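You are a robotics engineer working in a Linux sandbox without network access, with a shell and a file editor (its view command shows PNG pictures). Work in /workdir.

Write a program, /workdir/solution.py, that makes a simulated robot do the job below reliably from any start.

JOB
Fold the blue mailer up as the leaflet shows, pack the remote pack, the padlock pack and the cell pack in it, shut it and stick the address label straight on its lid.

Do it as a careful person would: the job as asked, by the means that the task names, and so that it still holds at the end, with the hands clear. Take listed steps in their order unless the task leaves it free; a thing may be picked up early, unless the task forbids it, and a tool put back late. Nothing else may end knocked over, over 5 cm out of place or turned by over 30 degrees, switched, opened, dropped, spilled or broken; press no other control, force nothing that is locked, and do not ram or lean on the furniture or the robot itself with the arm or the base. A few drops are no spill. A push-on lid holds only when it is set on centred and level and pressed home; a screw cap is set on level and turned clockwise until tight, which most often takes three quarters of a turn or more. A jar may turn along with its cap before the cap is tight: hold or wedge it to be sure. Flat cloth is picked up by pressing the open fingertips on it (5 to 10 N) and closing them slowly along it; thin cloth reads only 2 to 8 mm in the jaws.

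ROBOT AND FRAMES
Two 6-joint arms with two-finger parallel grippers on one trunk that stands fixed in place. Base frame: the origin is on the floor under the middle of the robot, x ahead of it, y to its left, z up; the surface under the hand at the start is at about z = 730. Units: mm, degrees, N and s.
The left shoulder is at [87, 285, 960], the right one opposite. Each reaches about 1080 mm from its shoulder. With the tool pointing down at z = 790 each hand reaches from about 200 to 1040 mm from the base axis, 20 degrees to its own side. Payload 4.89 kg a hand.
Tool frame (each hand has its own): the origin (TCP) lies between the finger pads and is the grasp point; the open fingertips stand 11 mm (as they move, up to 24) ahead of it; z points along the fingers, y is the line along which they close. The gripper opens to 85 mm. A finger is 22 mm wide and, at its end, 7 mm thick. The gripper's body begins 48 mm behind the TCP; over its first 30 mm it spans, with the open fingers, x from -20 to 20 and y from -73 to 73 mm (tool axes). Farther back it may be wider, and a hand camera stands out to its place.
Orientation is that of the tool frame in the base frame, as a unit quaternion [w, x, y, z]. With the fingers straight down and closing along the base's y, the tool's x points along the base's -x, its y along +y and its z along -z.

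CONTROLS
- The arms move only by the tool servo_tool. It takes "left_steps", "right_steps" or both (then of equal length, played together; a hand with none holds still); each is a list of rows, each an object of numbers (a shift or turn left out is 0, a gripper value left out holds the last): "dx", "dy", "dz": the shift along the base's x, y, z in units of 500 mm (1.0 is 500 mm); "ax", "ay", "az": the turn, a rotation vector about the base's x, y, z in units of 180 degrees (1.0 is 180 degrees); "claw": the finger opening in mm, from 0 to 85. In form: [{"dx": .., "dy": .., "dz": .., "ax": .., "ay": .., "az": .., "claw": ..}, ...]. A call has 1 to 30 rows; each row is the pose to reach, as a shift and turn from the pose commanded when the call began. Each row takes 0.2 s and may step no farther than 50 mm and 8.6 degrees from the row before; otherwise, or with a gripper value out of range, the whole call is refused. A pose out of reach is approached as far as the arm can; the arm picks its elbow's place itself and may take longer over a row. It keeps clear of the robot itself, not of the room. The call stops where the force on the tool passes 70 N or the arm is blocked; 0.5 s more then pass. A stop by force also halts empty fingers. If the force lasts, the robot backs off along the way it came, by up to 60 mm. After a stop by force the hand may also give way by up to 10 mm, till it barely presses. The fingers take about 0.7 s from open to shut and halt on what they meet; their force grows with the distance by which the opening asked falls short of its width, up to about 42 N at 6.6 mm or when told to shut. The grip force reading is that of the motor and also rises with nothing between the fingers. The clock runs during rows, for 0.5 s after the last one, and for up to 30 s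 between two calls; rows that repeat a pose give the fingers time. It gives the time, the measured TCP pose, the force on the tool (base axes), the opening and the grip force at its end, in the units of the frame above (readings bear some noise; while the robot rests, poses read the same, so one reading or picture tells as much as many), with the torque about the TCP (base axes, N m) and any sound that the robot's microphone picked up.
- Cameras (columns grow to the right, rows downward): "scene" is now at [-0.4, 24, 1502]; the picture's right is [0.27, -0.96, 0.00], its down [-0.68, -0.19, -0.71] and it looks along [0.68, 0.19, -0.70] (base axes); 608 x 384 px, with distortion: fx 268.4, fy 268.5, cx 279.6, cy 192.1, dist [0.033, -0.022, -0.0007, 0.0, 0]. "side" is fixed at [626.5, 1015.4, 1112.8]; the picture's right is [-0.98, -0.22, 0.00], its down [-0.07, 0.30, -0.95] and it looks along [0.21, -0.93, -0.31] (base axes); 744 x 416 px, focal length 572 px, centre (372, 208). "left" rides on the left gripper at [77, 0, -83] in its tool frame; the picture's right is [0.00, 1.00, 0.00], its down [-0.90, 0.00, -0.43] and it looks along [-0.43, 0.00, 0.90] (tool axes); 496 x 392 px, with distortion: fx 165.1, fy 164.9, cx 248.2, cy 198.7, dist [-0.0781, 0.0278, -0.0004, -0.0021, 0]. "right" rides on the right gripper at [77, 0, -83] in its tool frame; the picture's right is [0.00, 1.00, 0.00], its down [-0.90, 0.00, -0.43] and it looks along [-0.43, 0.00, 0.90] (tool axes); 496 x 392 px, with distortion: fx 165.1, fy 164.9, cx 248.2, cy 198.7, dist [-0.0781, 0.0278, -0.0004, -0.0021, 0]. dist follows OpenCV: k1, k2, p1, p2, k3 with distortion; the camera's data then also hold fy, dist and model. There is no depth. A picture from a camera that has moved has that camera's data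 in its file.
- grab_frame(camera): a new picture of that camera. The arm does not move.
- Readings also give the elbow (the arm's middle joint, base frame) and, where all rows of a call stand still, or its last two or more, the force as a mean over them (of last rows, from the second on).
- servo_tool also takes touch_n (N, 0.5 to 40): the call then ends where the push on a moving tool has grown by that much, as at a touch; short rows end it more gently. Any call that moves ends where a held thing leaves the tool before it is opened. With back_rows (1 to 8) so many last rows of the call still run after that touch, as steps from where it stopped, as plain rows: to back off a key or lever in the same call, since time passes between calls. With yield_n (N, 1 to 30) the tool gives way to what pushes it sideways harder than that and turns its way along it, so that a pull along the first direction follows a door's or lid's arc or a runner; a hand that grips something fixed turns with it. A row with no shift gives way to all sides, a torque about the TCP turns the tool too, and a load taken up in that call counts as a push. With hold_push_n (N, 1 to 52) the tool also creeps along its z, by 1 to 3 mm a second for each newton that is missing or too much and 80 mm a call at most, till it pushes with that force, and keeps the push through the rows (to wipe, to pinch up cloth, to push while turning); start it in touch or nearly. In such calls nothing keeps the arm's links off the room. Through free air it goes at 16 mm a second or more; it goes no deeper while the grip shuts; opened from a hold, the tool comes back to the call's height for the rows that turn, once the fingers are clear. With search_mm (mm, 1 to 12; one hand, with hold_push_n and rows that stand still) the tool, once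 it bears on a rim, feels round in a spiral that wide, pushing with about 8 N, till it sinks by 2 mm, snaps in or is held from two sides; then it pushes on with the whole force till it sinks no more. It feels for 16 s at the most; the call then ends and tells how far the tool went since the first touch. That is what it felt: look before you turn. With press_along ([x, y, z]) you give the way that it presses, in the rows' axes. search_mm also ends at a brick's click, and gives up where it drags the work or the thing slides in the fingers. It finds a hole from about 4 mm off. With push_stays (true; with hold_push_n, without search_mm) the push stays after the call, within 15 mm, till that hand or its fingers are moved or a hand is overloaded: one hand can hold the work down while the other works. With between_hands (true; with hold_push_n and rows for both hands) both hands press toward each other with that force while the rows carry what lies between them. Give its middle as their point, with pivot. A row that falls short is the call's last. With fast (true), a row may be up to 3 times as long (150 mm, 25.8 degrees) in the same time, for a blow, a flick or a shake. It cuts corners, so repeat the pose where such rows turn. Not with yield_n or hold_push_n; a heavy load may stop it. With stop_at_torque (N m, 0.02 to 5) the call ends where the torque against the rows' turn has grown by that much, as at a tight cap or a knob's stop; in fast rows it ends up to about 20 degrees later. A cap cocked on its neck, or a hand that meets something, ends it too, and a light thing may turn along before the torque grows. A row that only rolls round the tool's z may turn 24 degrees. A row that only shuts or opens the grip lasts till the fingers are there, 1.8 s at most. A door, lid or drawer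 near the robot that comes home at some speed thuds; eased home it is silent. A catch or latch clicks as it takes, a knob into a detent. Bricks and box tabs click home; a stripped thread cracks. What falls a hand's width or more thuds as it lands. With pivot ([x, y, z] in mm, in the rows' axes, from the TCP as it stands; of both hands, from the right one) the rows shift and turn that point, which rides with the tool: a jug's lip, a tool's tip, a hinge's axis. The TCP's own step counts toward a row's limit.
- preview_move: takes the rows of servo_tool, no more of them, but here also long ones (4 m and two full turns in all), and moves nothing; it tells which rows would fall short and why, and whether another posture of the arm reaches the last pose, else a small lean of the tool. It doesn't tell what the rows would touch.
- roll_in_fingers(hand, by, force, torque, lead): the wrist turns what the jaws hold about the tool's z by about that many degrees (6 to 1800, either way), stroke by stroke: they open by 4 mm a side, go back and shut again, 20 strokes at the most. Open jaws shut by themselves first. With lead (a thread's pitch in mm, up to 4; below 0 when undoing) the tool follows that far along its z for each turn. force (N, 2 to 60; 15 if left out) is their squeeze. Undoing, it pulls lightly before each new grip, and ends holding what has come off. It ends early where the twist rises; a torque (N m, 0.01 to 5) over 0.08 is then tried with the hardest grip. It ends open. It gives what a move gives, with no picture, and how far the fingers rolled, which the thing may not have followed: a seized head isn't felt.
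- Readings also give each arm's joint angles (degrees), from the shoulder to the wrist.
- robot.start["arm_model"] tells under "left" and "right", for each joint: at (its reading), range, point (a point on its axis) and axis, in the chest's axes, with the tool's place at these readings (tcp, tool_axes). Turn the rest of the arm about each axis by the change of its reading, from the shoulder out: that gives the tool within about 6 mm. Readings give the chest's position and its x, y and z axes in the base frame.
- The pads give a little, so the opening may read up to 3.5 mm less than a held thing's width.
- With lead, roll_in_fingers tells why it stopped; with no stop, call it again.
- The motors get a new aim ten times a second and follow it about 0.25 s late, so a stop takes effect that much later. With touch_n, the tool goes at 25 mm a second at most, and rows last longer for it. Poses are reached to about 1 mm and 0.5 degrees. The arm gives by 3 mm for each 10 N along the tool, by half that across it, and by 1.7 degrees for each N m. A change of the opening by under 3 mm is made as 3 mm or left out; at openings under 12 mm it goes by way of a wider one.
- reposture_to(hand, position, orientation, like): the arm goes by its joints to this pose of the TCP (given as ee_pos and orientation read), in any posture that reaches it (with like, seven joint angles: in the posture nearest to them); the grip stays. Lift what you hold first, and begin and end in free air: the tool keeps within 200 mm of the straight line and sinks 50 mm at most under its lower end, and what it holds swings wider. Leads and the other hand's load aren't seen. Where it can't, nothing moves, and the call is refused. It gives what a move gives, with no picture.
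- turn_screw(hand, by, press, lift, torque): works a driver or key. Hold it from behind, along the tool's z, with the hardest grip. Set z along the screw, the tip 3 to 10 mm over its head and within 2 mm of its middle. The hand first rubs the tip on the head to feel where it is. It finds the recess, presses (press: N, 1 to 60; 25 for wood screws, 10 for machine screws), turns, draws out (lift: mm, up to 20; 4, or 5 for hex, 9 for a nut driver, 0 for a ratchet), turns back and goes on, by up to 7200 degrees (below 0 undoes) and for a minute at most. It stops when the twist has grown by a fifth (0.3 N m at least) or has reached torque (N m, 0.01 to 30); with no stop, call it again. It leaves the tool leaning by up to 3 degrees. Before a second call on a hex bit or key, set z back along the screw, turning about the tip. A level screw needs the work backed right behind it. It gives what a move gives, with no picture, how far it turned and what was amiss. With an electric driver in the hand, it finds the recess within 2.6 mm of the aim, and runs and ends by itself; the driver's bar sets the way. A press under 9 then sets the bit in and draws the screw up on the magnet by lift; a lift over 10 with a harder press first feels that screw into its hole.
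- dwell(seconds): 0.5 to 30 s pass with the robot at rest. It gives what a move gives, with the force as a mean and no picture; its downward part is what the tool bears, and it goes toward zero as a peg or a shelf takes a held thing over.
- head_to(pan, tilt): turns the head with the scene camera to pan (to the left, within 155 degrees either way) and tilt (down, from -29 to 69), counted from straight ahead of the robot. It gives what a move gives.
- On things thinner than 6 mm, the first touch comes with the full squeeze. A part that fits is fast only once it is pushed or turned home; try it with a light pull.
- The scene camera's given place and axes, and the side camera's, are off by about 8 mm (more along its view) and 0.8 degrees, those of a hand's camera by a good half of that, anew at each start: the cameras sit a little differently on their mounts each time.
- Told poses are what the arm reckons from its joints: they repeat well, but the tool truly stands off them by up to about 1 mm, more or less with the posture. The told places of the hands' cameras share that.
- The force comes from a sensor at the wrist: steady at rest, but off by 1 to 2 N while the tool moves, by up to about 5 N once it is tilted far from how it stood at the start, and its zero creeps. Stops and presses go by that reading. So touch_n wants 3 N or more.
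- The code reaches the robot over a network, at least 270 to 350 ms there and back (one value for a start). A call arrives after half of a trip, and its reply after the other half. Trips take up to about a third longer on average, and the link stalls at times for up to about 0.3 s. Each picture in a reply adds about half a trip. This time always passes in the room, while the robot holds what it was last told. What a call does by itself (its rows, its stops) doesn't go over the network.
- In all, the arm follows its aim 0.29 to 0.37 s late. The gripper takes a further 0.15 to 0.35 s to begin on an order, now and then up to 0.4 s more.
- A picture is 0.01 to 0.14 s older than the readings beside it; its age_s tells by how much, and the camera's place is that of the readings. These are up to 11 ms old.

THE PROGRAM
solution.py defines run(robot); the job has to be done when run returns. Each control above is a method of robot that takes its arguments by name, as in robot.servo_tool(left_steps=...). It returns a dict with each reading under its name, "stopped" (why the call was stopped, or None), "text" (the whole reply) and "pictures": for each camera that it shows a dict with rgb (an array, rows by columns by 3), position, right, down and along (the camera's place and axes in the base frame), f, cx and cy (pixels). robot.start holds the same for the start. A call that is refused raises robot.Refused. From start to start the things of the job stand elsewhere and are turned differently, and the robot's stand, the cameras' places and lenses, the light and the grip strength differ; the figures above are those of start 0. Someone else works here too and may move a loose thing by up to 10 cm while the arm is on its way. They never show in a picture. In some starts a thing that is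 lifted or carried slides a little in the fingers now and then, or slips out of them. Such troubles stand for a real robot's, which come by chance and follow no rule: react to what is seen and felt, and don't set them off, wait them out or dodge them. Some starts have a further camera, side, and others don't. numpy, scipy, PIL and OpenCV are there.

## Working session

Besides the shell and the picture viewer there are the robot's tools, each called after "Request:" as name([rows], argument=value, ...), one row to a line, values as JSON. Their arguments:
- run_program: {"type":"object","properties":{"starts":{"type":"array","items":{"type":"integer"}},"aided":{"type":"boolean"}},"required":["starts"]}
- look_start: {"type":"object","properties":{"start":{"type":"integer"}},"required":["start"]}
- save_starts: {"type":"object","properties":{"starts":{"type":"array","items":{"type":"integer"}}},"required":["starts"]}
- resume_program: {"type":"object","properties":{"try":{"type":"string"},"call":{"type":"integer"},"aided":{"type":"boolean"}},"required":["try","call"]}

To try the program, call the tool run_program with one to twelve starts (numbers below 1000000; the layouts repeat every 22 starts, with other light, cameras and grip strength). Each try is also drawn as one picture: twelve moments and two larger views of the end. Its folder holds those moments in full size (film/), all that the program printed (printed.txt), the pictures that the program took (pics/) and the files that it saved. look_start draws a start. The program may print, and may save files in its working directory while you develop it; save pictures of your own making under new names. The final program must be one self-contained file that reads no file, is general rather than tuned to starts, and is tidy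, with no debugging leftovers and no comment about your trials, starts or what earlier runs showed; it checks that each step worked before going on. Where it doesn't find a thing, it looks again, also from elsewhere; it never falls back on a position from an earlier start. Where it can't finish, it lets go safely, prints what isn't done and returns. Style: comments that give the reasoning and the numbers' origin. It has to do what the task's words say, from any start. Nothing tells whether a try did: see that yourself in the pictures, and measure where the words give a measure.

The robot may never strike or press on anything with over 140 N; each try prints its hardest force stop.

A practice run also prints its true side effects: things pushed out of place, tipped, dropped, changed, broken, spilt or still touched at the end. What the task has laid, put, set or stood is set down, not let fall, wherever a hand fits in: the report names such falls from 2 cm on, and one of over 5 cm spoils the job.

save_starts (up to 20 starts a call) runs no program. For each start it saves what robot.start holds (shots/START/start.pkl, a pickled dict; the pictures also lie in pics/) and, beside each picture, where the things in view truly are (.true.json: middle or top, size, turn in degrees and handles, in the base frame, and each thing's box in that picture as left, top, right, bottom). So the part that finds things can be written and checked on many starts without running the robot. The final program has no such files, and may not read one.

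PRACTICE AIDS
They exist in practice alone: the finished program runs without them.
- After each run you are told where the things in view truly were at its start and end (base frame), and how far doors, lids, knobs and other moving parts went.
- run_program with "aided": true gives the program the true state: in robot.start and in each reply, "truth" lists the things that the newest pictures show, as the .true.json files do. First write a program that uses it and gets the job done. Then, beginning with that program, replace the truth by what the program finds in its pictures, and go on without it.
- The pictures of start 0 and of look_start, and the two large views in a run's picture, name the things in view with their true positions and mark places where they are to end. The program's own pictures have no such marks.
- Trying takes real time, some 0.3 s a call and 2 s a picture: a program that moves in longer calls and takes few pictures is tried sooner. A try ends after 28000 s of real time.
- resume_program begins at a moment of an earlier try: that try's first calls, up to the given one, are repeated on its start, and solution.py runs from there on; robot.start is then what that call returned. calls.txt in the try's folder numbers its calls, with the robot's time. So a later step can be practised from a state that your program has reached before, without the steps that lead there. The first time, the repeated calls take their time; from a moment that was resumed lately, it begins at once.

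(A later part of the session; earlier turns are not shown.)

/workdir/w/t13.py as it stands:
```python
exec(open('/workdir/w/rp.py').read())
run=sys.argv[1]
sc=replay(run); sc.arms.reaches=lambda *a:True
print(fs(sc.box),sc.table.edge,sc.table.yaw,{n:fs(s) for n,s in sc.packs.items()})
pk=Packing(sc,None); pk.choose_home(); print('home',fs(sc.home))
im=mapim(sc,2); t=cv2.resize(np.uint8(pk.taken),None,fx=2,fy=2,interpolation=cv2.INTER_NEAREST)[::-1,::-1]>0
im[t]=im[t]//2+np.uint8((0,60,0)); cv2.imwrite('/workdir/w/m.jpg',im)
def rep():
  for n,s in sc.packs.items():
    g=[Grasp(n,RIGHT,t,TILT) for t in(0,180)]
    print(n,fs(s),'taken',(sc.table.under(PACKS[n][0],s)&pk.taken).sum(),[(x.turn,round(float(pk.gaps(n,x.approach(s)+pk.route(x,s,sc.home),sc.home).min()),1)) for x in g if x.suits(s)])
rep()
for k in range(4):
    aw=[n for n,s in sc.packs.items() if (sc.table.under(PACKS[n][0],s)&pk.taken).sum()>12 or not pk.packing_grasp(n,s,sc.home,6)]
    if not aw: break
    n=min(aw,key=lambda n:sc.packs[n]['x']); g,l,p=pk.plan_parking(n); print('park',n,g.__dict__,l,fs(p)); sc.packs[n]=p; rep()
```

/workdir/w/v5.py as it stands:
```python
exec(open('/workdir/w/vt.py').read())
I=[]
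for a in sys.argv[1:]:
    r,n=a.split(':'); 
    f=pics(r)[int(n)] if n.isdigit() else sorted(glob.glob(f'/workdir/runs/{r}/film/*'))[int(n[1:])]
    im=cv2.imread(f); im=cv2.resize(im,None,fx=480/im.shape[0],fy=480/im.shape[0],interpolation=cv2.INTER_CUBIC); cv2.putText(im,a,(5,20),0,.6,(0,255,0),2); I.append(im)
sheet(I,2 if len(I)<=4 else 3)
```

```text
start 139: the program ran to its end; ended at 890 s after 449 calls; force stops 0; side effects: none; picture: runs/064_start139/film.png
truly, at the start (base frame, mm): blue mailer middle [721.0, 291.0, 731.0], turned -92.0 degrees; remote pack middle [668.0, -15.0, 739.0], turned -164.0 degrees; blue mailer inside top [725.0, 291.0, 733.0], turned -92.0 degrees; padlock pack middle [784.0, -17.0, 738.0], turned 52.0 degrees; cell pack middle [911.0, 76.0, 738.0], turned -170.0 degrees; address label middle [931.0, 506.0, 806.0], turned -110.0 degrees; green lead middle [727.0, -120.0, 734.0]; blue mailer left front ear middle [643.0, 407.0, 731.0], turned to -0.0 degrees (shut 90.0, open 0.0); blue mailer left inner wall middle [728.0, 484.0, 731.0], turned to -0.0 degrees (shut 90.0, open 0.0); blue mailer left wall top middle [727.0, 451.0, 731.0], turned to -0.0 degrees (shut 90.0, open 0.0); black lead middle [727.0, -225.0, 734.0]; blue mailer left outer wall middle [725.0, 416.0, 731.0], turned to -0.0 degrees (shut 90.0, open 0.0); blue mailer right inner wall middle [713.0, 97.0, 731.0], turned to -0.0 degrees (shut 90.0, open 0.0); blue mailer front wall middle [638.0, 294.0, 731.0], turned to 0.0 degrees (shut 90.0, open 0.0); blue mailer right wall top middle [714.0, 131.0, 731.0], turned to -0.0 degrees (shut 90.0, open 0.0); green plug middle [828.0, -94.0, 737.0], turned -90.0 degrees
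truly, at the end (base frame, mm): blue mailer middle [687.0, 219.0, 731.0], turned -89.0 degrees; remote pack middle [692.0, 270.0, 742.0], turned -90.0 degrees; blue mailer inside top [691.0, 219.0, 733.0], turned -89.0 degrees; padlock pack middle [692.0, 164.0, 741.0], turned 90.0 degrees; cell pack middle [692.0, 214.0, 741.0], turned 91.0 degrees; address label middle [690.0, 220.0, 794.0], turned -90.0 degrees; blue mailer left wall top middle [686.0, 309.0, 795.0], turned to 89.3 degrees (shut 90.0, open 0.0); blue mailer left front ear middle [657.0, 309.0, 762.0], turned to 89.4 degrees (shut 90.0, open 0.0); blue mailer left outer wall middle [686.0, 313.0, 763.0], turned to 89.6 degrees (shut 90.0, open 0.0); blue mailer left lid wing middle [687.0, 300.0, 769.0], turned to 91.7 degrees (shut 90.0, open 0.0); blue mailer left inner wall middle [686.0, 305.0, 764.0], turned to 90.0 degrees (shut 90.0, open 0.0); blue mailer left back ear middle [714.0, 309.0, 761.0], turned to 89.5 degrees (shut 90.0, open 0.0); white lead middle [726.0, -330.0, 734.0]; blue mailer lid middle [687.0, 219.0, 792.0], turned to 91.5 degrees (shut 90.0, open 0.0); blue mailer front wall middle [635.0, 219.0, 763.0], turned to 89.3 degrees (shut 90.0, open 0.0); blue mailer tuck flap middle [638.0, 219.0, 762.0], turned to 88.1 degrees (shut 90.0, open 0.0)
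truly, parts that move: blue mailer left front ear turns from 90 (shut) to 0 (open) degrees: -0 at the start, -0 to 172 on the way, 89.4 at the end; blue mailer left inner wall turns from 90 (shut) to 0 (open) degrees: -0 at the start, -0 to 109.2 on the way, 90 at the end; blue mailer left wall top turns from 90 (shut) to 0 (open) degrees: -0 at the start, -0 to 99.5 on the way, 89.3 at the end; blue mailer left outer wall turns from 90 (shut) to 0 (open) degrees: -0 at the start, -0.1 to 90.4 on the way, 89.6 at the end; blue mailer right inner wall turns from 90 (shut) to 0 (open) degrees: -0 at the start, -0 to 109.3 on the way, 92.4 at the end; blue mailer front wall turns from 90 (shut) to 0 (open) degrees: 0 at the start, 0 to 96.6 on the way, 89.3 at the end; blue mailer right wall top turns from 90 (shut) to 0 (open) degrees: -0 at the start, -0 to 99.2 on the way, 86.9 at the end; blue mailer back wall turns from 90 (shut) to 0 (open) degrees: -0 at the start, -0 to 149.5 on the way, 91.1 at the end
The label lies 1 mm from the middle of the lid, turned by -0 degrees.
The mailer is folded, packed, shut and labelled.

start 140: the program ran to its end; ended at 852 s after 413 calls; force stops 0; side effects: none; picture: runs/064_start140/film.png
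truly, at the start (base frame, mm): blue mailer middle [745.0, 193.0, 731.0], turned -78.0 degrees; remote pack middle [668.0, -13.0, 739.0], turned -169.0 degrees; blue mailer inside top [749.0, 193.0, 733.0], turned -78.0 degrees; padlock pack middle [923.0, -51.0, 738.0], turned -127.0 degrees; cell pack middle [787.0, -80.0, 738.0], turned 26.0 degrees; address label middle [851.0, 433.0, 806.0], turned -94.0 degrees; blue mailer left front ear middle [643.0, 286.0, 731.0], turned to -0.0 degrees (shut 90.0, open 0.0); green lead middle [727.0, -170.0, 734.0]; black lead middle [726.0, -275.0, 734.0]; blue mailer left wall top middle [713.0, 349.0, 731.0], turned to -0.0 degrees (shut 90.0, open 0.0); blue mailer left inner wall middle [706.0, 382.0, 731.0], turned to -0.0 degrees (shut 90.0, open 0.0); blue mailer left outer wall middle [720.0, 315.0, 731.0], turned to -0.0 degrees (shut 90.0, open 0.0); blue mailer front wall middle [664.0, 176.0, 731.0], turned to 0.0 degrees (shut 90.0, open 0.0); green plug middle [828.0, -196.0, 737.0], turned -90.0 degrees; green plug middle [828.0, -144.0, 737.0], turned -90.0 degrees; black plug middle [818.0, -249.0, 737.0], turned -90.0 degrees
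truly, at the end (base frame, mm): blue mailer middle [687.0, 215.0, 731.0], turned -89.0 degrees; remote pack middle [694.0, 268.0, 742.0], turned -90.0 degrees; blue mailer inside top [691.0, 215.0, 733.0], turned -89.0 degrees; padlock pack middle [696.0, 161.0, 741.0], turned -88.0 degrees; cell pack middle [693.0, 213.0, 741.0], turned 92.0 degrees; address label middle [688.0, 219.0, 794.0], turned -91.0 degrees; blue mailer left wall top middle [686.0, 306.0, 795.0], turned to 89.8 degrees (shut 90.0, open 0.0); blue mailer left front ear middle [657.0, 305.0, 762.0], turned to 89.4 degrees (shut 90.0, open 0.0); blue mailer left outer wall middle [686.0, 309.0, 763.0], turned to 89.6 degrees (shut 90.0, open 0.0); blue mailer left lid wing middle [688.0, 296.0, 769.0], turned to 93.0 degrees (shut 90.0, open 0.0); blue mailer left inner wall middle [686.0, 302.0, 764.0], turned to 89.6 degrees (shut 90.0, open 0.0); blue mailer left back ear middle [714.0, 306.0, 761.0], turned to 89.5 degrees (shut 90.0, open 0.0); white lead middle [726.0, -380.0, 734.0]; blue mailer lid middle [687.0, 215.0, 792.0], turned to 91.5 degrees (shut 90.0, open 0.0); black lead middle [726.0, -275.0, 734.0]; blue mailer front wall middle [635.0, 215.0, 763.0], turned to 89.3 degrees (shut 90.0, open 0.0)
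truly, parts that move: blue mailer left front ear turns from 90 (shut) to 0 (open) degrees: -0 at the start, -0 to 171.7 on the way, 89.4 at the end; blue mailer left wall top turns from 90 (shut) to 0 (open) degrees: -0 at the start, -0 to 98.9 on the way, 89.8 at the end; blue mailer left inner wall turns from 90 (shut) to 0 (open) degrees: -0 at the start, -0 to 109.7 on the way, 89.6 at the end; blue mailer left outer wall turns from 90 (shut) to 0 (open) degrees: -0 at the start, -0 to 90.4 on the way, 89.6 at the end; blue mailer front wall turns from 90 (shut) to 0 (open) degrees: 0 at the start, 0 to 94.6 on the way, 89.3 at the end; blue mailer left back ear turns from 90 (shut) to 0 (open) degrees: 0 at the start, -13.3 to 172 on the way, 89.5 at the end; blue mailer back wall turns from 90 (shut) to 0 (open) degrees: -0 at the start, -0 to 149 on the way, 91.1 at the end; blue mailer right back ear turns from 90 (shut) to 0 (open) degrees: 0 at the start, -30.3 to 172 on the way, 89.5 at the end
The label lies 5 mm from the middle of the lid, turned by -1 degrees.
The mailer is folded, packed, shut and labelled.

start 141: the program ran to its end; ended at 948 s after 490 calls; force stops 0; side effects: none; picture: runs/064_start141/film.png
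truly, at the start (base frame, mm): blue mailer middle [778.0, 244.0, 731.0], turned -82.0 degrees; remote pack middle [716.0, -25.0, 739.0], turned 165.0 degrees; blue mailer inside top [782.0, 245.0, 733.0], turned -82.0 degrees; padlock pack middle [904.0, 3.0, 738.0], turned 1.0 degrees; cell pack middle [974.0, -17.0, 738.0], turned 75.0 degrees; address label middle [873.0, 482.0, 806.0], turned -89.0 degrees; green lead middle [777.0, -120.0, 734.0]; black lead middle [777.0, -225.0, 734.0]; blue mailer left front ear middle [682.0, 345.0, 731.0], turned to -0.0 degrees (shut 90.0, open 0.0); blue mailer left inner wall middle [752.0, 436.0, 731.0], turned to -0.0 degrees (shut 90.0, open 0.0); blue mailer left wall top middle [757.0, 403.0, 731.0], turned to -0.0 degrees (shut 90.0, open 0.0); blue mailer right front ear middle [712.0, 122.0, 731.0], turned to -0.0 degrees (shut 90.0, open 0.0); blue mailer left outer wall middle [761.0, 368.0, 731.0], turned to -0.0 degrees (shut 90.0, open 0.0); blue mailer right inner wall middle [803.0, 52.0, 731.0], turned to -0.0 degrees (shut 90.0, open 0.0); white lead middle [776.0, -330.0, 734.0]; blue mailer front wall middle [696.0, 233.0, 731.0], turned to 0.0 degrees (shut 90.0, open 0.0)
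truly, at the end (base frame, mm): blue mailer middle [722.0, 216.0, 731.0], turned -90.0 degrees; remote pack middle [731.0, 267.0, 742.0], turned 89.0 degrees; blue mailer inside top [726.0, 216.0, 733.0], turned -90.0 degrees; padlock pack middle [729.0, 162.0, 741.0], turned -89.0 degrees; cell pack middle [728.0, 213.0, 741.0], turned 90.0 degrees; address label middle [724.0, 219.0, 794.0], turned -91.0 degrees; blue mailer left wall top middle [723.0, 306.0, 795.0], turned to 89.4 degrees (shut 90.0, open 0.0); blue mailer left front ear middle [693.0, 306.0, 762.0], turned to 89.4 degrees (shut 90.0, open 0.0); blue mailer left outer wall middle [723.0, 309.0, 763.0], turned to 89.6 degrees (shut 90.0, open 0.0); blue mailer left lid wing middle [724.0, 296.0, 769.0], turned to 93.7 degrees (shut 90.0, open 0.0); blue mailer left inner wall middle [723.0, 302.0, 764.0], turned to 89.9 degrees (shut 90.0, open 0.0); blue mailer left back ear middle [751.0, 306.0, 761.0], turned to 89.5 degrees (shut 90.0, open 0.0); blue mailer lid middle [722.0, 216.0, 792.0], turned to 91.5 degrees (shut 90.0, open 0.0); white lead middle [776.0, -330.0, 734.0]; blue mailer front wall middle [670.0, 216.0, 763.0], turned to 89.3 degrees (shut 90.0, open 0.0); blue mailer tuck flap middle [673.0, 216.0, 762.0], turned to 88.1 degrees (shut 90.0, open 0.0)
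truly, parts that move: blue mailer left front ear turns from 90 (shut) to 0 (open) degrees: -0 at the start, -0 to 169.7 on the way, 89.4 at the end; blue mailer left inner wall turns from 90 (shut) to 0 (open) degrees: -0 at the start, -0 to 109.5 on the way, 89.9 at the end; blue mailer left wall top turns from 90 (shut) to 0 (open) degrees: -0 at the start, -0 to 98.4 on the way, 89.4 at the end; blue mailer right front ear turns from 90 (shut) to 0 (open) degrees: -0 at the start, -0 to 172 on the way, 89.5 at the end; blue mailer left outer wall turns from 90 (shut) to 0 (open) degrees: -0 at the start, -0 to 90.4 on the way, 89.6 at the end; blue mailer right inner wall turns from 90 (shut) to 0 (open) degrees: -0 at the start, -0 to 109.9 on the way, 96.3 at the end; blue mailer front wall turns from 90 (shut) to 0 (open) degrees: 0 at the start, 0 to 96.3 on the way, 89.3 at the end; blue mailer back wall turns from 90 (shut) to 0 (open) degrees: -0 at the start, -0 to 148 on the way, 91.2 at the end
The label lies 3 mm from the middle of the lid, turned by -1 degrees.
The mailer is folded, packed, shut and labelled.

start 142: the program ran to its end; ended at 898 s after 465 calls; force stops 0; side effects: none; picture: runs/064_start142/film.png
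truly, at the start (base frame, mm): blue mailer middle [697.0, 234.0, 731.0], turned -107.0 degrees; remote pack middle [682.0, -34.0, 739.0], turned 48.0 degrees; blue mailer inside top [701.0, 233.0, 733.0], turned -107.0 degrees; padlock pack middle [900.0, 20.0, 738.0], turned 167.0 degrees; cell pack middle [1001.0, -31.0, 738.0], turned 122.0 degrees; address label middle [835.0, 485.0, 806.0], turned -87.0 degrees; blue mailer front wall middle [618.0, 258.0, 731.0], turned to -0.0 degrees (shut 90.0, open 0.0); blue mailer left front ear middle [651.0, 365.0, 731.0], turned to -0.0 degrees (shut 90.0, open 0.0); blue mailer right front ear middle [587.0, 150.0, 731.0], turned to -0.0 degrees (shut 90.0, open 0.0); blue mailer left outer wall middle [733.0, 354.0, 731.0], turned to -0.0 degrees (shut 90.0, open 0.0); blue mailer left wall top middle [742.0, 388.0, 731.0], turned to -0.0 degrees (shut 90.0, open 0.0); green lead middle [727.0, -120.0, 734.0]; black lead middle [727.0, -225.0, 734.0]; blue mailer left inner wall middle [752.0, 420.0, 731.0], turned to -0.0 degrees (shut 90.0, open 0.0); blue mailer right outer wall middle [661.0, 114.0, 731.0], turned to -0.0 degrees (shut 90.0, open 0.0); blue mailer right wall top middle [651.0, 81.0, 731.0], turned to -0.0 degrees (shut 90.0, open 0.0)
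truly, at the end (base frame, mm): blue mailer middle [684.0, 217.0, 731.0], turned -88.0 degrees; remote pack middle [687.0, 269.0, 742.0], turned 92.0 degrees; blue mailer inside top [688.0, 217.0, 733.0], turned -88.0 degrees; padlock pack middle [691.0, 164.0, 741.0], turned 92.0 degrees; cell pack middle [688.0, 214.0, 741.0], turned 93.0 degrees; address label middle [686.0, 219.0, 794.0], turned -90.0 degrees; blue mailer left wall top middle [682.0, 307.0, 794.0], turned to 91.1 degrees (shut 90.0, open 0.0); blue mailer left front ear middle [652.0, 306.0, 762.0], turned to 89.4 degrees (shut 90.0, open 0.0); blue mailer left outer wall middle [681.0, 310.0, 763.0], turned to 89.6 degrees (shut 90.0, open 0.0); blue mailer left lid wing middle [683.0, 299.0, 769.0], turned to 90.5 degrees (shut 90.0, open 0.0); blue mailer left inner wall middle [682.0, 303.0, 764.0], turned to 88.2 degrees (shut 90.0, open 0.0); blue mailer left back ear middle [710.0, 308.0, 761.0], turned to 89.5 degrees (shut 90.0, open 0.0); white lead middle [726.0, -330.0, 734.0]; blue mailer lid middle [685.0, 217.0, 792.0], turned to 91.5 degrees (shut 90.0, open 0.0); blue mailer front wall middle [632.0, 215.0, 763.0], turned to 89.3 degrees (shut 90.0, open 0.0); blue mailer tuck flap middle [635.0, 215.0, 762.0], turned to 88.1 degrees (shut 90.0, open 0.0)
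truly, parts that move: blue mailer front wall turns from 90 (shut) to 0 (open) degrees: -0 at the start, -0 to 94.2 on the way, 89.3 at the end; blue mailer left front ear turns from 90 (shut) to 0 (open) degrees: -0 at the start, -0 to 172 on the way, 89.4 at the end; blue mailer right front ear turns from 90 (shut) to 0 (open) degrees: -0 at the start, -0 to 172 on the way, 89.4 at the end; blue mailer left outer wall turns from 90 (shut) to 0 (open) degrees: -0 at the start, -0 to 90.4 on the way, 89.6 at the end; blue mailer left wall top turns from 90 (shut) to 0 (open) degrees: -0 at the start, -0 to 99.4 on the way, 91.1 at the end; blue mailer left inner wall turns from 90 (shut) to 0 (open) degrees: -0 at the start, -0 to 109.3 on the way, 88.2 at the end; blue mailer right outer wall turns from 90 (shut) to 0 (open) degrees: -0 at the start, -0 to 90.4 on the way, 89.6 at the end; blue mailer right wall top turns from 90 (shut) to 0 (open) degrees: -0 at the start, -0 to 98.7 on the way, 88.3 at the end
The label lies 3 mm from the middle of the lid, turned by -2 degrees.
The mailer is folded, packed, shut and labelled.

start 143: the program ran to its end; ended at 893 s after 438 calls; force stops 0; side effects: none; picture: runs/064_start143/film.png
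truly, at the start (base frame, mm): blue mailer middle [698.0, 237.0, 731.0], turned -77.0 degrees; remote pack middle [667.0, -30.0, 739.0], turned -154.0 degrees; blue mailer inside top [702.0, 238.0, 733.0], turned -77.0 degrees; padlock pack middle [791.0, -17.0, 738.0], turned 23.0 degrees; cell pack middle [919.0, 64.0, 738.0], turned 59.0 degrees; address label middle [901.0, 533.0, 806.0], turned -105.0 degrees; blue mailer left inner wall middle [656.0, 426.0, 731.0], turned to -0.0 degrees (shut 90.0, open 0.0); blue mailer left wall top middle [664.0, 393.0, 731.0], turned to -0.0 degrees (shut 90.0, open 0.0); blue mailer left front ear middle [594.0, 329.0, 731.0], turned to -0.0 degrees (shut 90.0, open 0.0); blue mailer left outer wall middle [671.0, 359.0, 731.0], turned to -0.0 degrees (shut 90.0, open 0.0); green lead middle [727.0, -120.0, 734.0]; blue mailer left back ear middle [753.0, 365.0, 731.0], turned to 0.0 degrees (shut 90.0, open 0.0); blue mailer right front ear middle [643.0, 110.0, 731.0], turned to -0.0 degrees (shut 90.0, open 0.0); blue mailer right inner wall middle [740.0, 48.0, 731.0], turned to -0.0 degrees (shut 90.0, open 0.0); blue mailer front wall middle [618.0, 219.0, 731.0], turned to -0.0 degrees (shut 90.0, open 0.0); blue mailer right wall top middle [733.0, 81.0, 731.0], turned to -0.0 degrees (shut 90.0, open 0.0)
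truly, at the end (base frame, mm): blue mailer middle [684.0, 216.0, 731.0], turned -92.0 degrees; remote pack middle [694.0, 268.0, 742.0], turned -94.0 degrees; blue mailer inside top [688.0, 215.0, 733.0], turned -92.0 degrees; padlock pack middle [691.0, 164.0, 741.0], turned 89.0 degrees; cell pack middle [691.0, 214.0, 741.0], turned 88.0 degrees; address label middle [687.0, 220.0, 794.0], turned -92.0 degrees; blue mailer left wall top middle [687.0, 306.0, 794.0], turned to 93.4 degrees (shut 90.0, open 0.0); blue mailer left front ear middle [657.0, 306.0, 762.0], turned to 89.4 degrees (shut 90.0, open 0.0); blue mailer left outer wall middle [687.0, 309.0, 763.0], turned to 89.6 degrees (shut 90.0, open 0.0); blue mailer left lid wing middle [688.0, 297.0, 769.0], turned to 91.1 degrees (shut 90.0, open 0.0); blue mailer left inner wall middle [687.0, 302.0, 763.0], turned to 86.0 degrees (shut 90.0, open 0.0); blue mailer left back ear middle [715.0, 305.0, 761.0], turned to 89.5 degrees (shut 90.0, open 0.0); white lead middle [726.0, -330.0, 734.0]; blue mailer lid middle [685.0, 216.0, 792.0], turned to 91.5 degrees (shut 90.0, open 0.0); blue mailer front wall middle [632.0, 217.0, 763.0], turned to 89.3 degrees (shut 90.0, open 0.0); blue mailer tuck flap middle [635.0, 217.0, 762.0], turned to 88.1 degrees (shut 90.0, open 0.0)
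truly, parts that move: blue mailer left inner wall turns from 90 (shut) to 0 (open) degrees: -0 at the start, -0 to 109.4 on the way, 86 at the end; blue mailer left wall top turns from 90 (shut) to 0 (open) degrees: -0 at the start, -0 to 99.4 on the way, 93.4 at the end; blue mailer left front ear turns from 90 (shut) to 0 (open) degrees: -0 at the start, -0 to 172 on the way, 89.4 at the end; blue mailer left outer wall turns from 90 (shut) to 0 (open) degrees: -0 at the start, -0 to 90.4 on the way, 89.6 at the end; blue mailer left back ear turns from 90 (shut) to 0 (open) degrees: 0 at the start, -13.6 to 172 on the way, 89.5 at the end; blue mailer right front ear turns from 90 (shut) to 0 (open) degrees: -0 at the start, -0 to 172 on the way, 89.4 at the end; blue mailer right inner wall turns from 90 (shut) to 0 (open) degrees: -0 at the start, -0 to 109.4 on the way, 92 at the end; blue mailer front wall turns from 90 (shut) to 0 (open) degrees: -0 at the start, -0 to 94.9 on the way, 89.3 at the end
The label lies 5 mm from the middle of the lid, turned by -1 degrees.
The mailer is folded, packed, shut and labelled.

start 148: the program ran to its end; ended at 897 s after 487 calls; force stops 0; side effects: none; picture: runs/064_start148/film.png
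truly, at the start (base frame, mm): blue mailer middle [787.0, 301.0, 731.0], turned -68.0 degrees; remote pack middle [729.0, 35.0, 739.0], turned -31.0 degrees; blue mailer inside top [790.0, 302.0, 733.0], turned -68.0 degrees; padlock pack middle [820.0, 8.0, 738.0], turned -107.0 degrees; cell pack middle [986.0, 86.0, 738.0], turned 153.0 degrees; address label middle [938.0, 551.0, 806.0], turned -79.0 degrees; blue mailer left front ear middle [669.0, 375.0, 731.0], turned to -0.0 degrees (shut 90.0, open 0.0); blue mailer left inner wall middle [714.0, 481.0, 731.0], turned to -0.0 degrees (shut 90.0, open 0.0); blue mailer left wall top middle [727.0, 449.0, 731.0], turned to -0.0 degrees (shut 90.0, open 0.0); blue mailer left outer wall middle [740.0, 417.0, 731.0], turned to -0.0 degrees (shut 90.0, open 0.0); blue mailer front wall middle [710.0, 270.0, 731.0], turned to 0.0 degrees (shut 90.0, open 0.0); green lead middle [777.0, -70.0, 734.0]; black lead middle [777.0, -175.0, 734.0]; blue mailer left back ear middle [820.0, 436.0, 731.0], turned to 0.0 degrees (shut 90.0, open 0.0)
truly, at the end (base frame, mm): blue mailer middle [720.0, 215.0, 731.0], turned -91.0 degrees; remote pack middle [678.0, -144.0, 739.0], turned -90.0 degrees; blue mailer inside top [724.0, 215.0, 733.0], turned -91.0 degrees; padlock pack middle [670.0, -211.0, 738.0], turned -90.0 degrees; cell pack middle [668.0, -274.0, 738.0], turned 90.0 degrees; address label middle [938.0, 551.0, 806.0], turned -79.0 degrees; blue mailer left inner wall middle [722.0, 337.0, 799.0], turned to 46.4 degrees (shut 90.0, open 0.0); blue mailer left lid wing middle [767.0, 319.0, 844.0], turned to 0.1 degrees (shut 90.0, open 0.0); blue mailer left wall top middle [722.0, 358.0, 773.0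], turned to 49.6 degrees (shut 90.0, open 0.0); blue mailer left front ear middle [692.0, 305.0, 762.0], turned to 89.5 degrees (shut 90.0, open 0.0); blue mailer left outer wall middle [722.0, 333.0, 751.0], turned to 37.4 degrees (shut 90.0, open 0.0); blue mailer tuck flap middle [755.0, 214.0, 921.0], turned to -1.5 degrees (shut 90.0, open 0.0); blue mailer left back ear middle [751.0, 304.0, 762.0], turned to 91.0 degrees (shut 90.0, open 0.0); blue mailer lid middle [766.0, 214.0, 844.0], turned to 10.3 degrees (shut 90.0, open 0.0); blue mailer front wall middle [667.0, 216.0, 763.0], turned to 88.6 degrees (shut 90.0, open 0.0); white lead middle [776.0, -280.0, 734.0]
truly, parts that move: blue mailer left front ear turns from 90 (shut) to 0 (open) degrees: -0 at the start, -0 to 170.6 on the way, 89.5 at the end; blue mailer left inner wall turns from 90 (shut) to 0 (open) degrees: -0 at the start, -0 to 82 on the way, 46.4 at the end; blue mailer left wall top turns from 90 (shut) to 0 (open) degrees: -0 at the start, -0 to 90.1 on the way, 49.6 at the end; blue mailer left outer wall turns from 90 (shut) to 0 (open) degrees: -0 at the start, -0 to 90.4 on the way, 37.4 at the end; blue mailer front wall turns from 90 (shut) to 0 (open) degrees: 0 at the start, 0 to 94 on the way, 88.6 at the end; blue mailer left back ear turns from 90 (shut) to 0 (open) degrees: 0 at the start, -11.8 to 172 on the way, 91 at the end; blue mailer back wall turns from 90 (shut) to 0 (open) degrees: -0 at the start, -0 to 148.3 on the way, 88.3 at the end; blue mailer right back ear turns from 90 (shut) to 0 (open) degrees: 0 at the start, -27.8 to 172 on the way, 89.4 at the end
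Could not clear the work place: the cell pack is not in the right hand.
Could not clear the work place: the fingers came down on something beside the cell pack.
Could not fold the left side: the left wall did not click home.
Could not fold the left side: the left wall did not click home.
Could not fold the left side: the left wall did not click home.
Could not fold the left side: the left wall did not click home.
Could not fold the left side: the left wall did not click home.
Could not fold the left side: the left wall did not click home.
Could not fold the left side: the left wall did not click home.
Could not fold the left side: the left wall did not click home.
Not done: fold the left side; pack the remote pack; pack the padlock pack; pack the cell pack; fold the tuck and the wings; shut the lid; lay the label on the lid; press the label down

start 150: the program ran to its end; ended at 243 s after 355 calls; force stops 0; side effects: none; picture: runs/064_start150/film.png
truly, at the start (base frame, mm): blue mailer middle [720.0, 237.0, 731.0], turned -75.0 degrees; remote pack middle [879.0, 20.0, 739.0], turned -121.0 degrees; blue mailer inside top [724.0, 238.0, 733.0], turned -75.0 degrees; padlock pack middle [779.0, -25.0, 738.0], turned -76.0 degrees; cell pack middle [967.0, 62.0, 738.0], turned 1.0 degrees; address label middle [878.0, 468.0, 806.0], turned -76.0 degrees; green lead middle [727.0, -120.0, 734.0]; blue mailer right inner wall middle [772.0, 50.0, 731.0], turned to -0.0 degrees (shut 90.0, open 0.0); blue mailer right front ear middle [672.0, 107.0, 731.0], turned to -0.0 degrees (shut 90.0, open 0.0); green plug middle [828.0, -94.0, 737.0], turned -90.0 degrees; black lead middle [727.0, -225.0, 734.0]; blue mailer right wall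 top middle [763.0, 83.0, 731.0], turned to -0.0 degrees (shut 90.0, open 0.0); green plug middle [828.0, -146.0, 737.0], turned -90.0 degrees; blue mailer right outer wall middle [753.0, 116.0, 731.0], turned to -0.0 degrees (shut 90.0, open 0.0); black plug middle [818.0, -199.0, 737.0], turned -90.0 degrees; blue mailer left inner wall middle [669.0, 424.0, 731.0], turned to -0.0 degrees (shut 90.0, open 0.0)
truly, at the end (base frame, mm): blue mailer middle [720.0, 237.0, 731.0], turned -75.0 degrees; remote pack middle [879.0, 20.0, 739.0], turned -121.0 degrees; blue mailer inside top [724.0, 238.0, 733.0], turned -75.0 degrees; padlock pack middle [771.0, -30.0, 738.0], turned -90.0 degrees; cell pack middle [967.0, 62.0, 738.0], turned 1.0 degrees; address label middle [878.0, 468.0, 806.0], turned -76.0 degrees; blue mailer left inner wall middle [669.0, 424.0, 731.0], turned to -0.0 degrees (shut 90.0, open 0.0); blue mailer left wall top middle [678.0, 391.0, 731.0], turned to -0.0 degrees (shut 90.0, open 0.0); blue mailer left outer wall middle [688.0, 357.0, 731.0], turned to -0.0 degrees (shut 90.0, open 0.0); blue mailer left front ear middle [612.0, 324.0, 731.0], turned to -0.0 degrees (shut 90.0, open 0.0); white lead middle [726.0, -330.0, 734.0]; blue mailer left back ear middle [769.0, 367.0, 731.0], turned to 0.0 degrees (shut 90.0, open 0.0); blue mailer left lid wing middle [851.0, 381.0, 731.0], turned to 0.0 degrees (shut 90.0, open 0.0); white plug middle [817.0, -356.0, 737.0], turned -90.0 degrees; blue mailer front wall middle [641.0, 215.0, 731.0], turned to 0.0 degrees (shut 90.0, open 0.0); black lead middle [727.0, -225.0, 734.0]
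truly, parts that move: blue mailer right inner wall turns from 90 (shut) to 0 (open) degrees: -0 at the start, -0 to -0 on the way, -0 at the end; blue mailer right front ear turns from 90 (shut) to 0 (open) degrees: -0 at the start, -0 to -0 on the way, -0 at the end; blue mailer right wall top turns from 90 (shut) to 0 (open) degrees: -0 at the start, -0 to -0 on the way, -0 at the end; blue mailer right outer wall turns from 90 (shut) to 0 (open) degrees: -0 at the start, -0 to -0 on the way, -0 at the end; blue mailer left inner wall turns from 90 (shut) to 0 (open) degrees: -0 at the start, -0 to -0 on the way, -0 at the end; blue mailer left wall top turns from 90 (shut) to 0 (open) degrees: -0 at the start, -0 to -0 on the way, -0 at the end; blue mailer left front ear turns from 90 (shut) to 0 (open) degrees: -0 at the start, -0 to -0 on the way, -0 at the end; blue mailer left outer wall turns from 90 (shut) to 0 (open) degrees: -0 at the start, -0 to -0 on the way, -0 at the end
Could not clear the work place: the padlock pack is not in the left hand.
Could not clear the work place: there is no way to move the padlock pack aside.
Could not clear the work place: there is no way to move the padlock pack aside.
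Could not clear the work place: there is no way to move the padlock pack aside.
Could not clear the work place: there is no way to move the padlock pack aside.
Could not clear the work place: there is no way to move the padlock pack aside.
Could not clear the work place: there is no way to move the padlock pack aside.
Could not clear the work place: there is no way to move the padlock pack aside.
Not done: clear the work place; raise the back and front walls; fold the right side; fold the left side; pack the remote pack; pack the padlock pack; pack the cell pack; fold the tuck and the wings; shut the lid; lay the label on the lid; press the label down

start 151: the program ran to its end; ended at 910 s after 464 calls; force stops 0; side effects: none; picture: runs/064_start151/film.png
truly, at the start (base frame, mm): blue mailer middle [736.0, 186.0, 731.0], turned -87.0 degrees; remote pack middle [688.0, -94.0, 739.0], turned 90.0 degrees; blue mailer inside top [740.0, 186.0, 733.0], turned -87.0 degrees; padlock pack middle [653.0, 20.0, 738.0], turned -80.0 degrees; cell pack middle [940.0, -58.0, 738.0], turned 112.0 degrees; address label middle [858.0, 438.0, 806.0], turned -74.0 degrees; green lead middle [727.0, -170.0, 734.0]; blue mailer right inner wall middle [746.0, -8.0, 731.0], turned to -0.0 degrees (shut 90.0, open 0.0); blue mailer left front ear middle [649.0, 294.0, 731.0], turned to -0.0 degrees (shut 90.0, open 0.0); green plug middle [828.0, -144.0, 737.0], turned -90.0 degrees; blue mailer right wall top middle [744.0, 26.0, 731.0], turned to -0.0 degrees (shut 90.0, open 0.0); black lead middle [726.0, -275.0, 734.0]; blue mailer right front ear middle [660.0, 69.0, 731.0], turned to -0.0 degrees (shut 90.0, open 0.0); green plug middle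 [828.0, -196.0, 737.0], turned -90.0 degrees; blue mailer right outer wall middle [742.0, 61.0, 731.0], turned to 0.0 degrees (shut 90.0, open 0.0); black plug middle [818.0, -249.0, 737.0], turned -90.0 degrees
truly, at the end (base frame, mm): blue mailer middle [691.0, 217.0, 731.0], turned -89.0 degrees; remote pack middle [696.0, 268.0, 742.0], turned 91.0 degrees; blue mailer inside top [695.0, 217.0, 733.0], turned -89.0 degrees; padlock pack middle [699.0, 164.0, 741.0], turned -88.0 degrees; cell pack middle [697.0, 213.0, 741.0], turned 92.0 degrees; address label middle [693.0, 221.0, 794.0], turned -89.0 degrees; blue mailer left wall top middle [690.0, 308.0, 794.0], turned to 93.3 degrees (shut 90.0, open 0.0); blue mailer left front ear middle [660.0, 307.0, 762.0], turned to 89.4 degrees (shut 90.0, open 0.0); blue mailer left outer wall middle [690.0, 311.0, 763.0], turned to 89.6 degrees (shut 90.0, open 0.0); blue mailer left lid wing middle [691.0, 298.0, 769.0], turned to 93.6 degrees (shut 90.0, open 0.0); blue mailer left inner wall middle [690.0, 304.0, 763.0], turned to 86.1 degrees (shut 90.0, open 0.0); blue mailer left back ear middle [718.0, 308.0, 761.0], turned to 89.5 degrees (shut 90.0, open 0.0); white lead middle [726.0, -380.0, 734.0]; blue mailer lid middle [692.0, 217.0, 792.0], turned to 91.5 degrees (shut 90.0, open 0.0); black lead middle [726.0, -275.0, 734.0]; blue mailer front wall middle [639.0, 217.0, 763.0], turned to 89.2 degrees (shut 90.0, open 0.0)
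truly, parts that move: blue mailer right inner wall turns from 90 (shut) to 0 (open) degrees: -0 at the start, -0 to 109.7 on the way, 92.5 at the end; blue mailer left front ear turns from 90 (shut) to 0 (open) degrees: -0 at the start, -0 to 172 on the way, 89.4 at the end; blue mailer right wall top turns from 90 (shut) to 0 (open) degrees: -0 at the start, -0 to 99.1 on the way, 86.8 at the end; blue mailer right front ear turns from 90 (shut) to 0 (open) degrees: -0 at the start, -0 to 172 on the way, 89.4 at the end; blue mailer right outer wall turns from 90 (shut) to 0 (open) degrees: 0 at the start, 0 to 90.4 on the way, 89.6 at the end; blue mailer left inner wall turns from 90 (shut) to 0 (open) degrees: -0 at the start, -0 to 106.3 on the way, 86.1 at the end; blue mailer left wall top turns from 90 (shut) to 0 (open) degrees: -0 at the start, -0 to 99.2 on the way, 93.3 at the end; blue mailer left outer wall turns from 90 (shut) to 0 (open) degrees: -0 at the start, -0 to 90.4 on the way, 89.6 at the end
The label lies 5 mm from the middle of the lid, turned by 0 degrees.
The mailer is folded, packed, shut and labelled.

start 152: the program ran to its end; ended at 898 s after 458 calls; force stops 0; side effects: none; picture: runs/064_start152/film.png
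truly, at the start (base frame, mm): blue mailer middle [759.0, 250.0, 731.0], turned -87.0 degrees; remote pack middle [705.0, -30.0, 739.0], turned 86.0 degrees; blue mailer inside top [763.0, 250.0, 733.0], turned -87.0 degrees; padlock pack middle [909.0, -1.0, 738.0], turned 8.0 degrees; cell pack middle [1025.0, 16.0, 738.0], turned -132.0 degrees; address label middle [908.0, 458.0, 806.0], turned -69.0 degrees; blue mailer left front ear middle [672.0, 358.0, 731.0], turned to -0.0 degrees (shut 90.0, open 0.0); blue mailer front wall middle [677.0, 245.0, 731.0], turned to 0.0 degrees (shut 90.0, open 0.0); green lead middle [777.0, -120.0, 734.0]; blue mailer left outer wall middle [753.0, 374.0, 731.0], turned to -0.0 degrees (shut 90.0, open 0.0); blue mailer left wall top middle [751.0, 409.0, 731.0], turned to -0.0 degrees (shut 90.0, open 0.0); black lead middle [777.0, -225.0, 734.0]; blue mailer left inner wall middle [749.0, 443.0, 731.0], turned to -0.0 degrees (shut 90.0, open 0.0); blue mailer right front ear middle [684.0, 133.0, 731.0], turned to -0.0 degrees (shut 90.0, open 0.0); white lead middle [776.0, -330.0, 734.0]; green plug middle [878.0, -146.0, 737.0], turned -90.0 degrees
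truly, at the end (base frame, mm): blue mailer middle [717.0, 219.0, 731.0], turned -89.0 degrees; remote pack middle [721.0, 273.0, 742.0], turned 90.0 degrees; blue mailer inside top [721.0, 219.0, 733.0], turned -89.0 degrees; padlock pack middle [723.0, 165.0, 741.0], turned -88.0 degrees; cell pack middle [722.0, 216.0, 741.0], turned -88.0 degrees; address label middle [720.0, 223.0, 794.0], turned -87.0 degrees; blue mailer left wall top middle [715.0, 310.0, 794.0], turned to 91.1 degrees (shut 90.0, open 0.0); blue mailer left front ear middle [685.0, 309.0, 762.0], turned to 89.4 degrees (shut 90.0, open 0.0); blue mailer left outer wall middle [715.0, 313.0, 763.0], turned to 89.6 degrees (shut 90.0, open 0.0); blue mailer left lid wing middle [716.0, 300.0, 769.0], turned to 92.7 degrees (shut 90.0, open 0.0); blue mailer left inner wall middle [715.0, 306.0, 764.0], turned to 88.2 degrees (shut 90.0, open 0.0); blue mailer left back ear middle [743.0, 310.0, 761.0], turned to 89.5 degrees (shut 90.0, open 0.0); blue mailer lid middle [717.0, 219.0, 792.0], turned to 91.5 degrees (shut 90.0, open 0.0); white lead middle [776.0, -330.0, 734.0]; blue mailer front wall middle [665.0, 218.0, 763.0], turned to 89.3 degrees (shut 90.0, open 0.0); blue mailer tuck flap middle [668.0, 218.0, 762.0], turned to 88.1 degrees (shut 90.0, open 0.0)
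truly, parts that move: blue mailer left front ear turns from 90 (shut) to 0 (open) degrees: -0 at the start, -0 to 172 on the way, 89.4 at the end; blue mailer front wall turns from 90 (shut) to 0 (open) degrees: 0 at the start, 0 to 95.5 on the way, 89.3 at the end; blue mailer left outer wall turns from 90 (shut) to 0 (open) degrees: -0 at the start, -0 to 90.4 on the way, 89.6 at the end; blue mailer left wall top turns from 90 (shut) to 0 (open) degrees: -0 at the start, -0 to 98.9 on the way, 91.1 at the end; blue mailer left inner wall turns from 90 (shut) to 0 (open) degrees: -0 at the start, -0 to 109.6 on the way, 88.2 at the end; blue mailer right front ear turns from 90 (shut) to 0 (open) degrees: -0 at the start, -0 to 172 on the way, 89.4 at the end; blue mailer left back ear turns from 90 (shut) to 0 (open) degrees: 0 at the start, -12.6 to 172 on the way, 89.5 at the end; blue mailer back wall turns from 90 (shut) to 0 (open) degrees: -0 at the start, -0 to 148.6 on the way, 91.2 at the end
The label lies 4 mm from the middle of the lid, turned by 2 degrees.
The mailer is folded, packed, shut and labelled.
```

```bash
cd /workdir; python w/t13.py 064_start150; grep -v preview runs/064_start150/calls.txt | sed -n 20,70p | tr '\n' ';'
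```

```text
x=720.2 y=236.8 yaw=15.3 599.2479260669398 0.0 {'remote pack': 'x=879.1 y=21.4 z=0.0 yaw=-31.2', 'padlock pack': 'x=778.7 y=-22.2 z=0.0 yaw=13.4', 'cell pack': 'x=968.1 y=63.3 z=0.0 yaw=-88.2'}
home x=690.0 y=215.0 yaw=0.0
remote pack x=879.1 y=21.4 z=0.0 yaw=-31.2 taken 535 [(0, 0.0)]
padlock pack x=778.7 y=-22.2 z=0.0 yaw=13.4 taken 602 [(0, 0.0)]
cell pack x=968.1 y=63.3 z=0.0 yaw=-88.2 taken 0 [(0, 0.0), (180, 0.0)]
park padlock pack {'name': 'padlock pack', 'hand': 1, 'turn': -90, 'tilt': 12, 'skew': -20, 'width': 58, 'span': np.float64(69.72965595745936), 'open': np.float64(83.72965595745936), 'shut': 55.5} 26 x=771.2 y=-29.2 yaw=0.0
remote pack x=879.1 y=21.4 z=0.0 yaw=-31.2 taken 535 [(0, 0.0)]
padlock pack x=771.2 y=-29.2 yaw=0.0 taken 513 [(0, 0.0)]
cell pack x=968.1 y=63.3 z=0.0 yaw=-88.2 taken 0 [(0, 0.0), (180, 0.0)]
park padlock pack {'name': 'padlock pack', 'hand': 1, 'turn': -90, 'tilt': 12, 'skew': -20, 'width': 58, 'span': np.float64(69.72965595745936), 'open': np.float64(83.72965595745936), 'shut': 55.5} 26 x=771.2 y=-29.2 yaw=0.0
remote pack x=879.1 y=21.4 z=0.0 yaw=-31.2 taken 535 [(0, 0.0)]
padlock pack x=771.2 y=-29.2 yaw=0.0 taken 513 [(0, 0.0)]
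cell pack x=968.1 y=63.3 z=0.0 yaw=-88.2 taken 0 [(0, 0.0), (180, 0.0)]
park padlock pack {'name': 'padlock pack', 'hand': 1, 'turn': -90, 'tilt': 12, 'skew': -20, 'width': 58, 'span': np.float64(69.72965595745936), 'open': np.float64(83.72965595745936), 'shut': 55.5} 26 x=771.2 y=-29.2 yaw=0.0
remote pack x=879.1 y=21.4 z=0.0 yaw=-31.2 taken 535 [(0, 0.0)]
padlock pack x=771.2 y=-29.2 yaw=0.0 taken 513 [(0, 0.0)]
cell pack x=968.1 y=63.3 z=0.0 yaw=-88.2 taken 0 [(0, 0.0), (180, 0.0)]
park padlock pack {'name': 'padlock pack', 'hand': 1, 'turn': -90, 'tilt': 12, 'skew': -20, 'width': 58, 'span': np.float64(69.72965595745936), 'open': np.float64(83.72965595745936), 'shut': 55.5} 26 x=771.2 y=-29.2 yaw=0.0
remote pack x=879.1 y=21.4 z=0.0 yaw=-31.2 taken 535 [(0, 0.0)]
padlock pack x=771.2 y=-29.2 yaw=0.0 taken 513 [(0, 0.0)]
cell pack x=968.1 y=63.3 z=0.0 yaw=-88.2 taken 0 [(0, 0.0), (180, 0.0)]
20 33.6 s grab_frame;29 42.3 s servo_tool;30 46.6 s servo_tool;31 46.9 s grab_frame;32 48.7 s servo_tool;33 52.3 s servo_tool;34 54.1 s servo_tool;35 55.4 s servo_tool;36 57.5 s servo_tool;37 59.4 s servo_tool;38 64.5 s servo_tool;39 68.4 s servo_tool;40 69.9 s servo_tool;41 71.4 s servo_tool;49 75.5 s servo_tool;50 79.7 s servo_tool;51 80.0 s grab_frame;60 85.0 s servo_tool;61 87.7 s servo_tool;62 88.0 s grab_frame;64 92.5 s servo_tool;65 92.8 s grab_frame;66 96.9 s servo_tool;67 98.2 s servo_tool;68 102.2 s servo_tool;69 103.9 s servo_tool;70 105.5 s servo_tool;71 108.0 s servo_tool;72 109.7 s servo_tool;73 111.8 s servo_tool;74 113.4 s servo_tool;75 117.7 s servo_tool;112 131.0 s servo_tool;113 132.6 s servo_tool;114 134.1 s servo_tool;115 135.6 s servo_tool;152 149.0 s servo_tool;153 150.6 s servo_tool;154 152.1 s servo_tool;155 153.6 s servo_tool;192 167.0 s servo_tool;193 168.5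 s servo_tool;194 170.0 s servo_tool;195 171.5 s servo_tool;232 185.0 s servo_tool;233 186.5 s servo_tool;234 188.0 s servo_tool;235 189.5 s servo_tool;272 203.0 s servo_tool;273 204.6 s servo_tool;274 206.0 s servo_tool;
```

View /workdir/w/m.jpg

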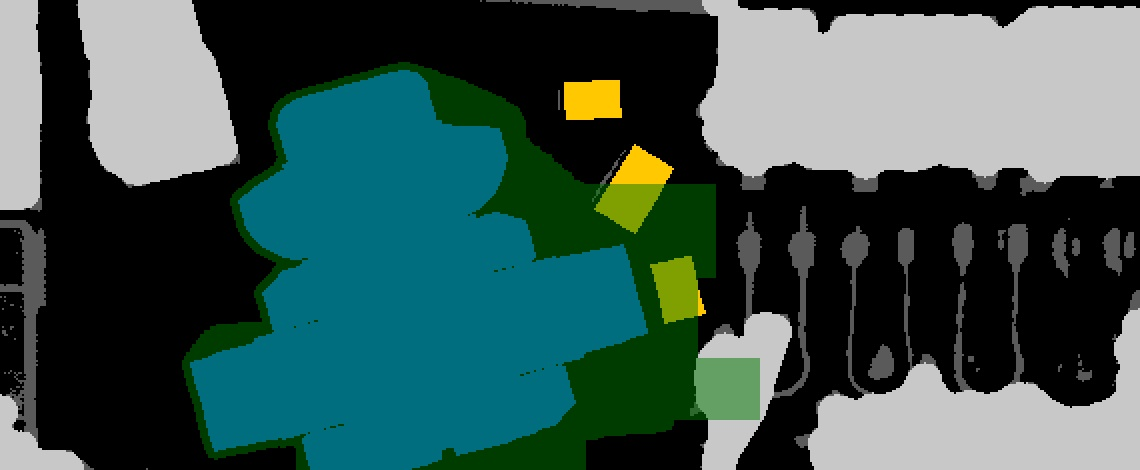

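```bash
cd /workdir; python w/v5.py 064_start150:{9,12,14,16,18,20}
```

```text
(no output)
```

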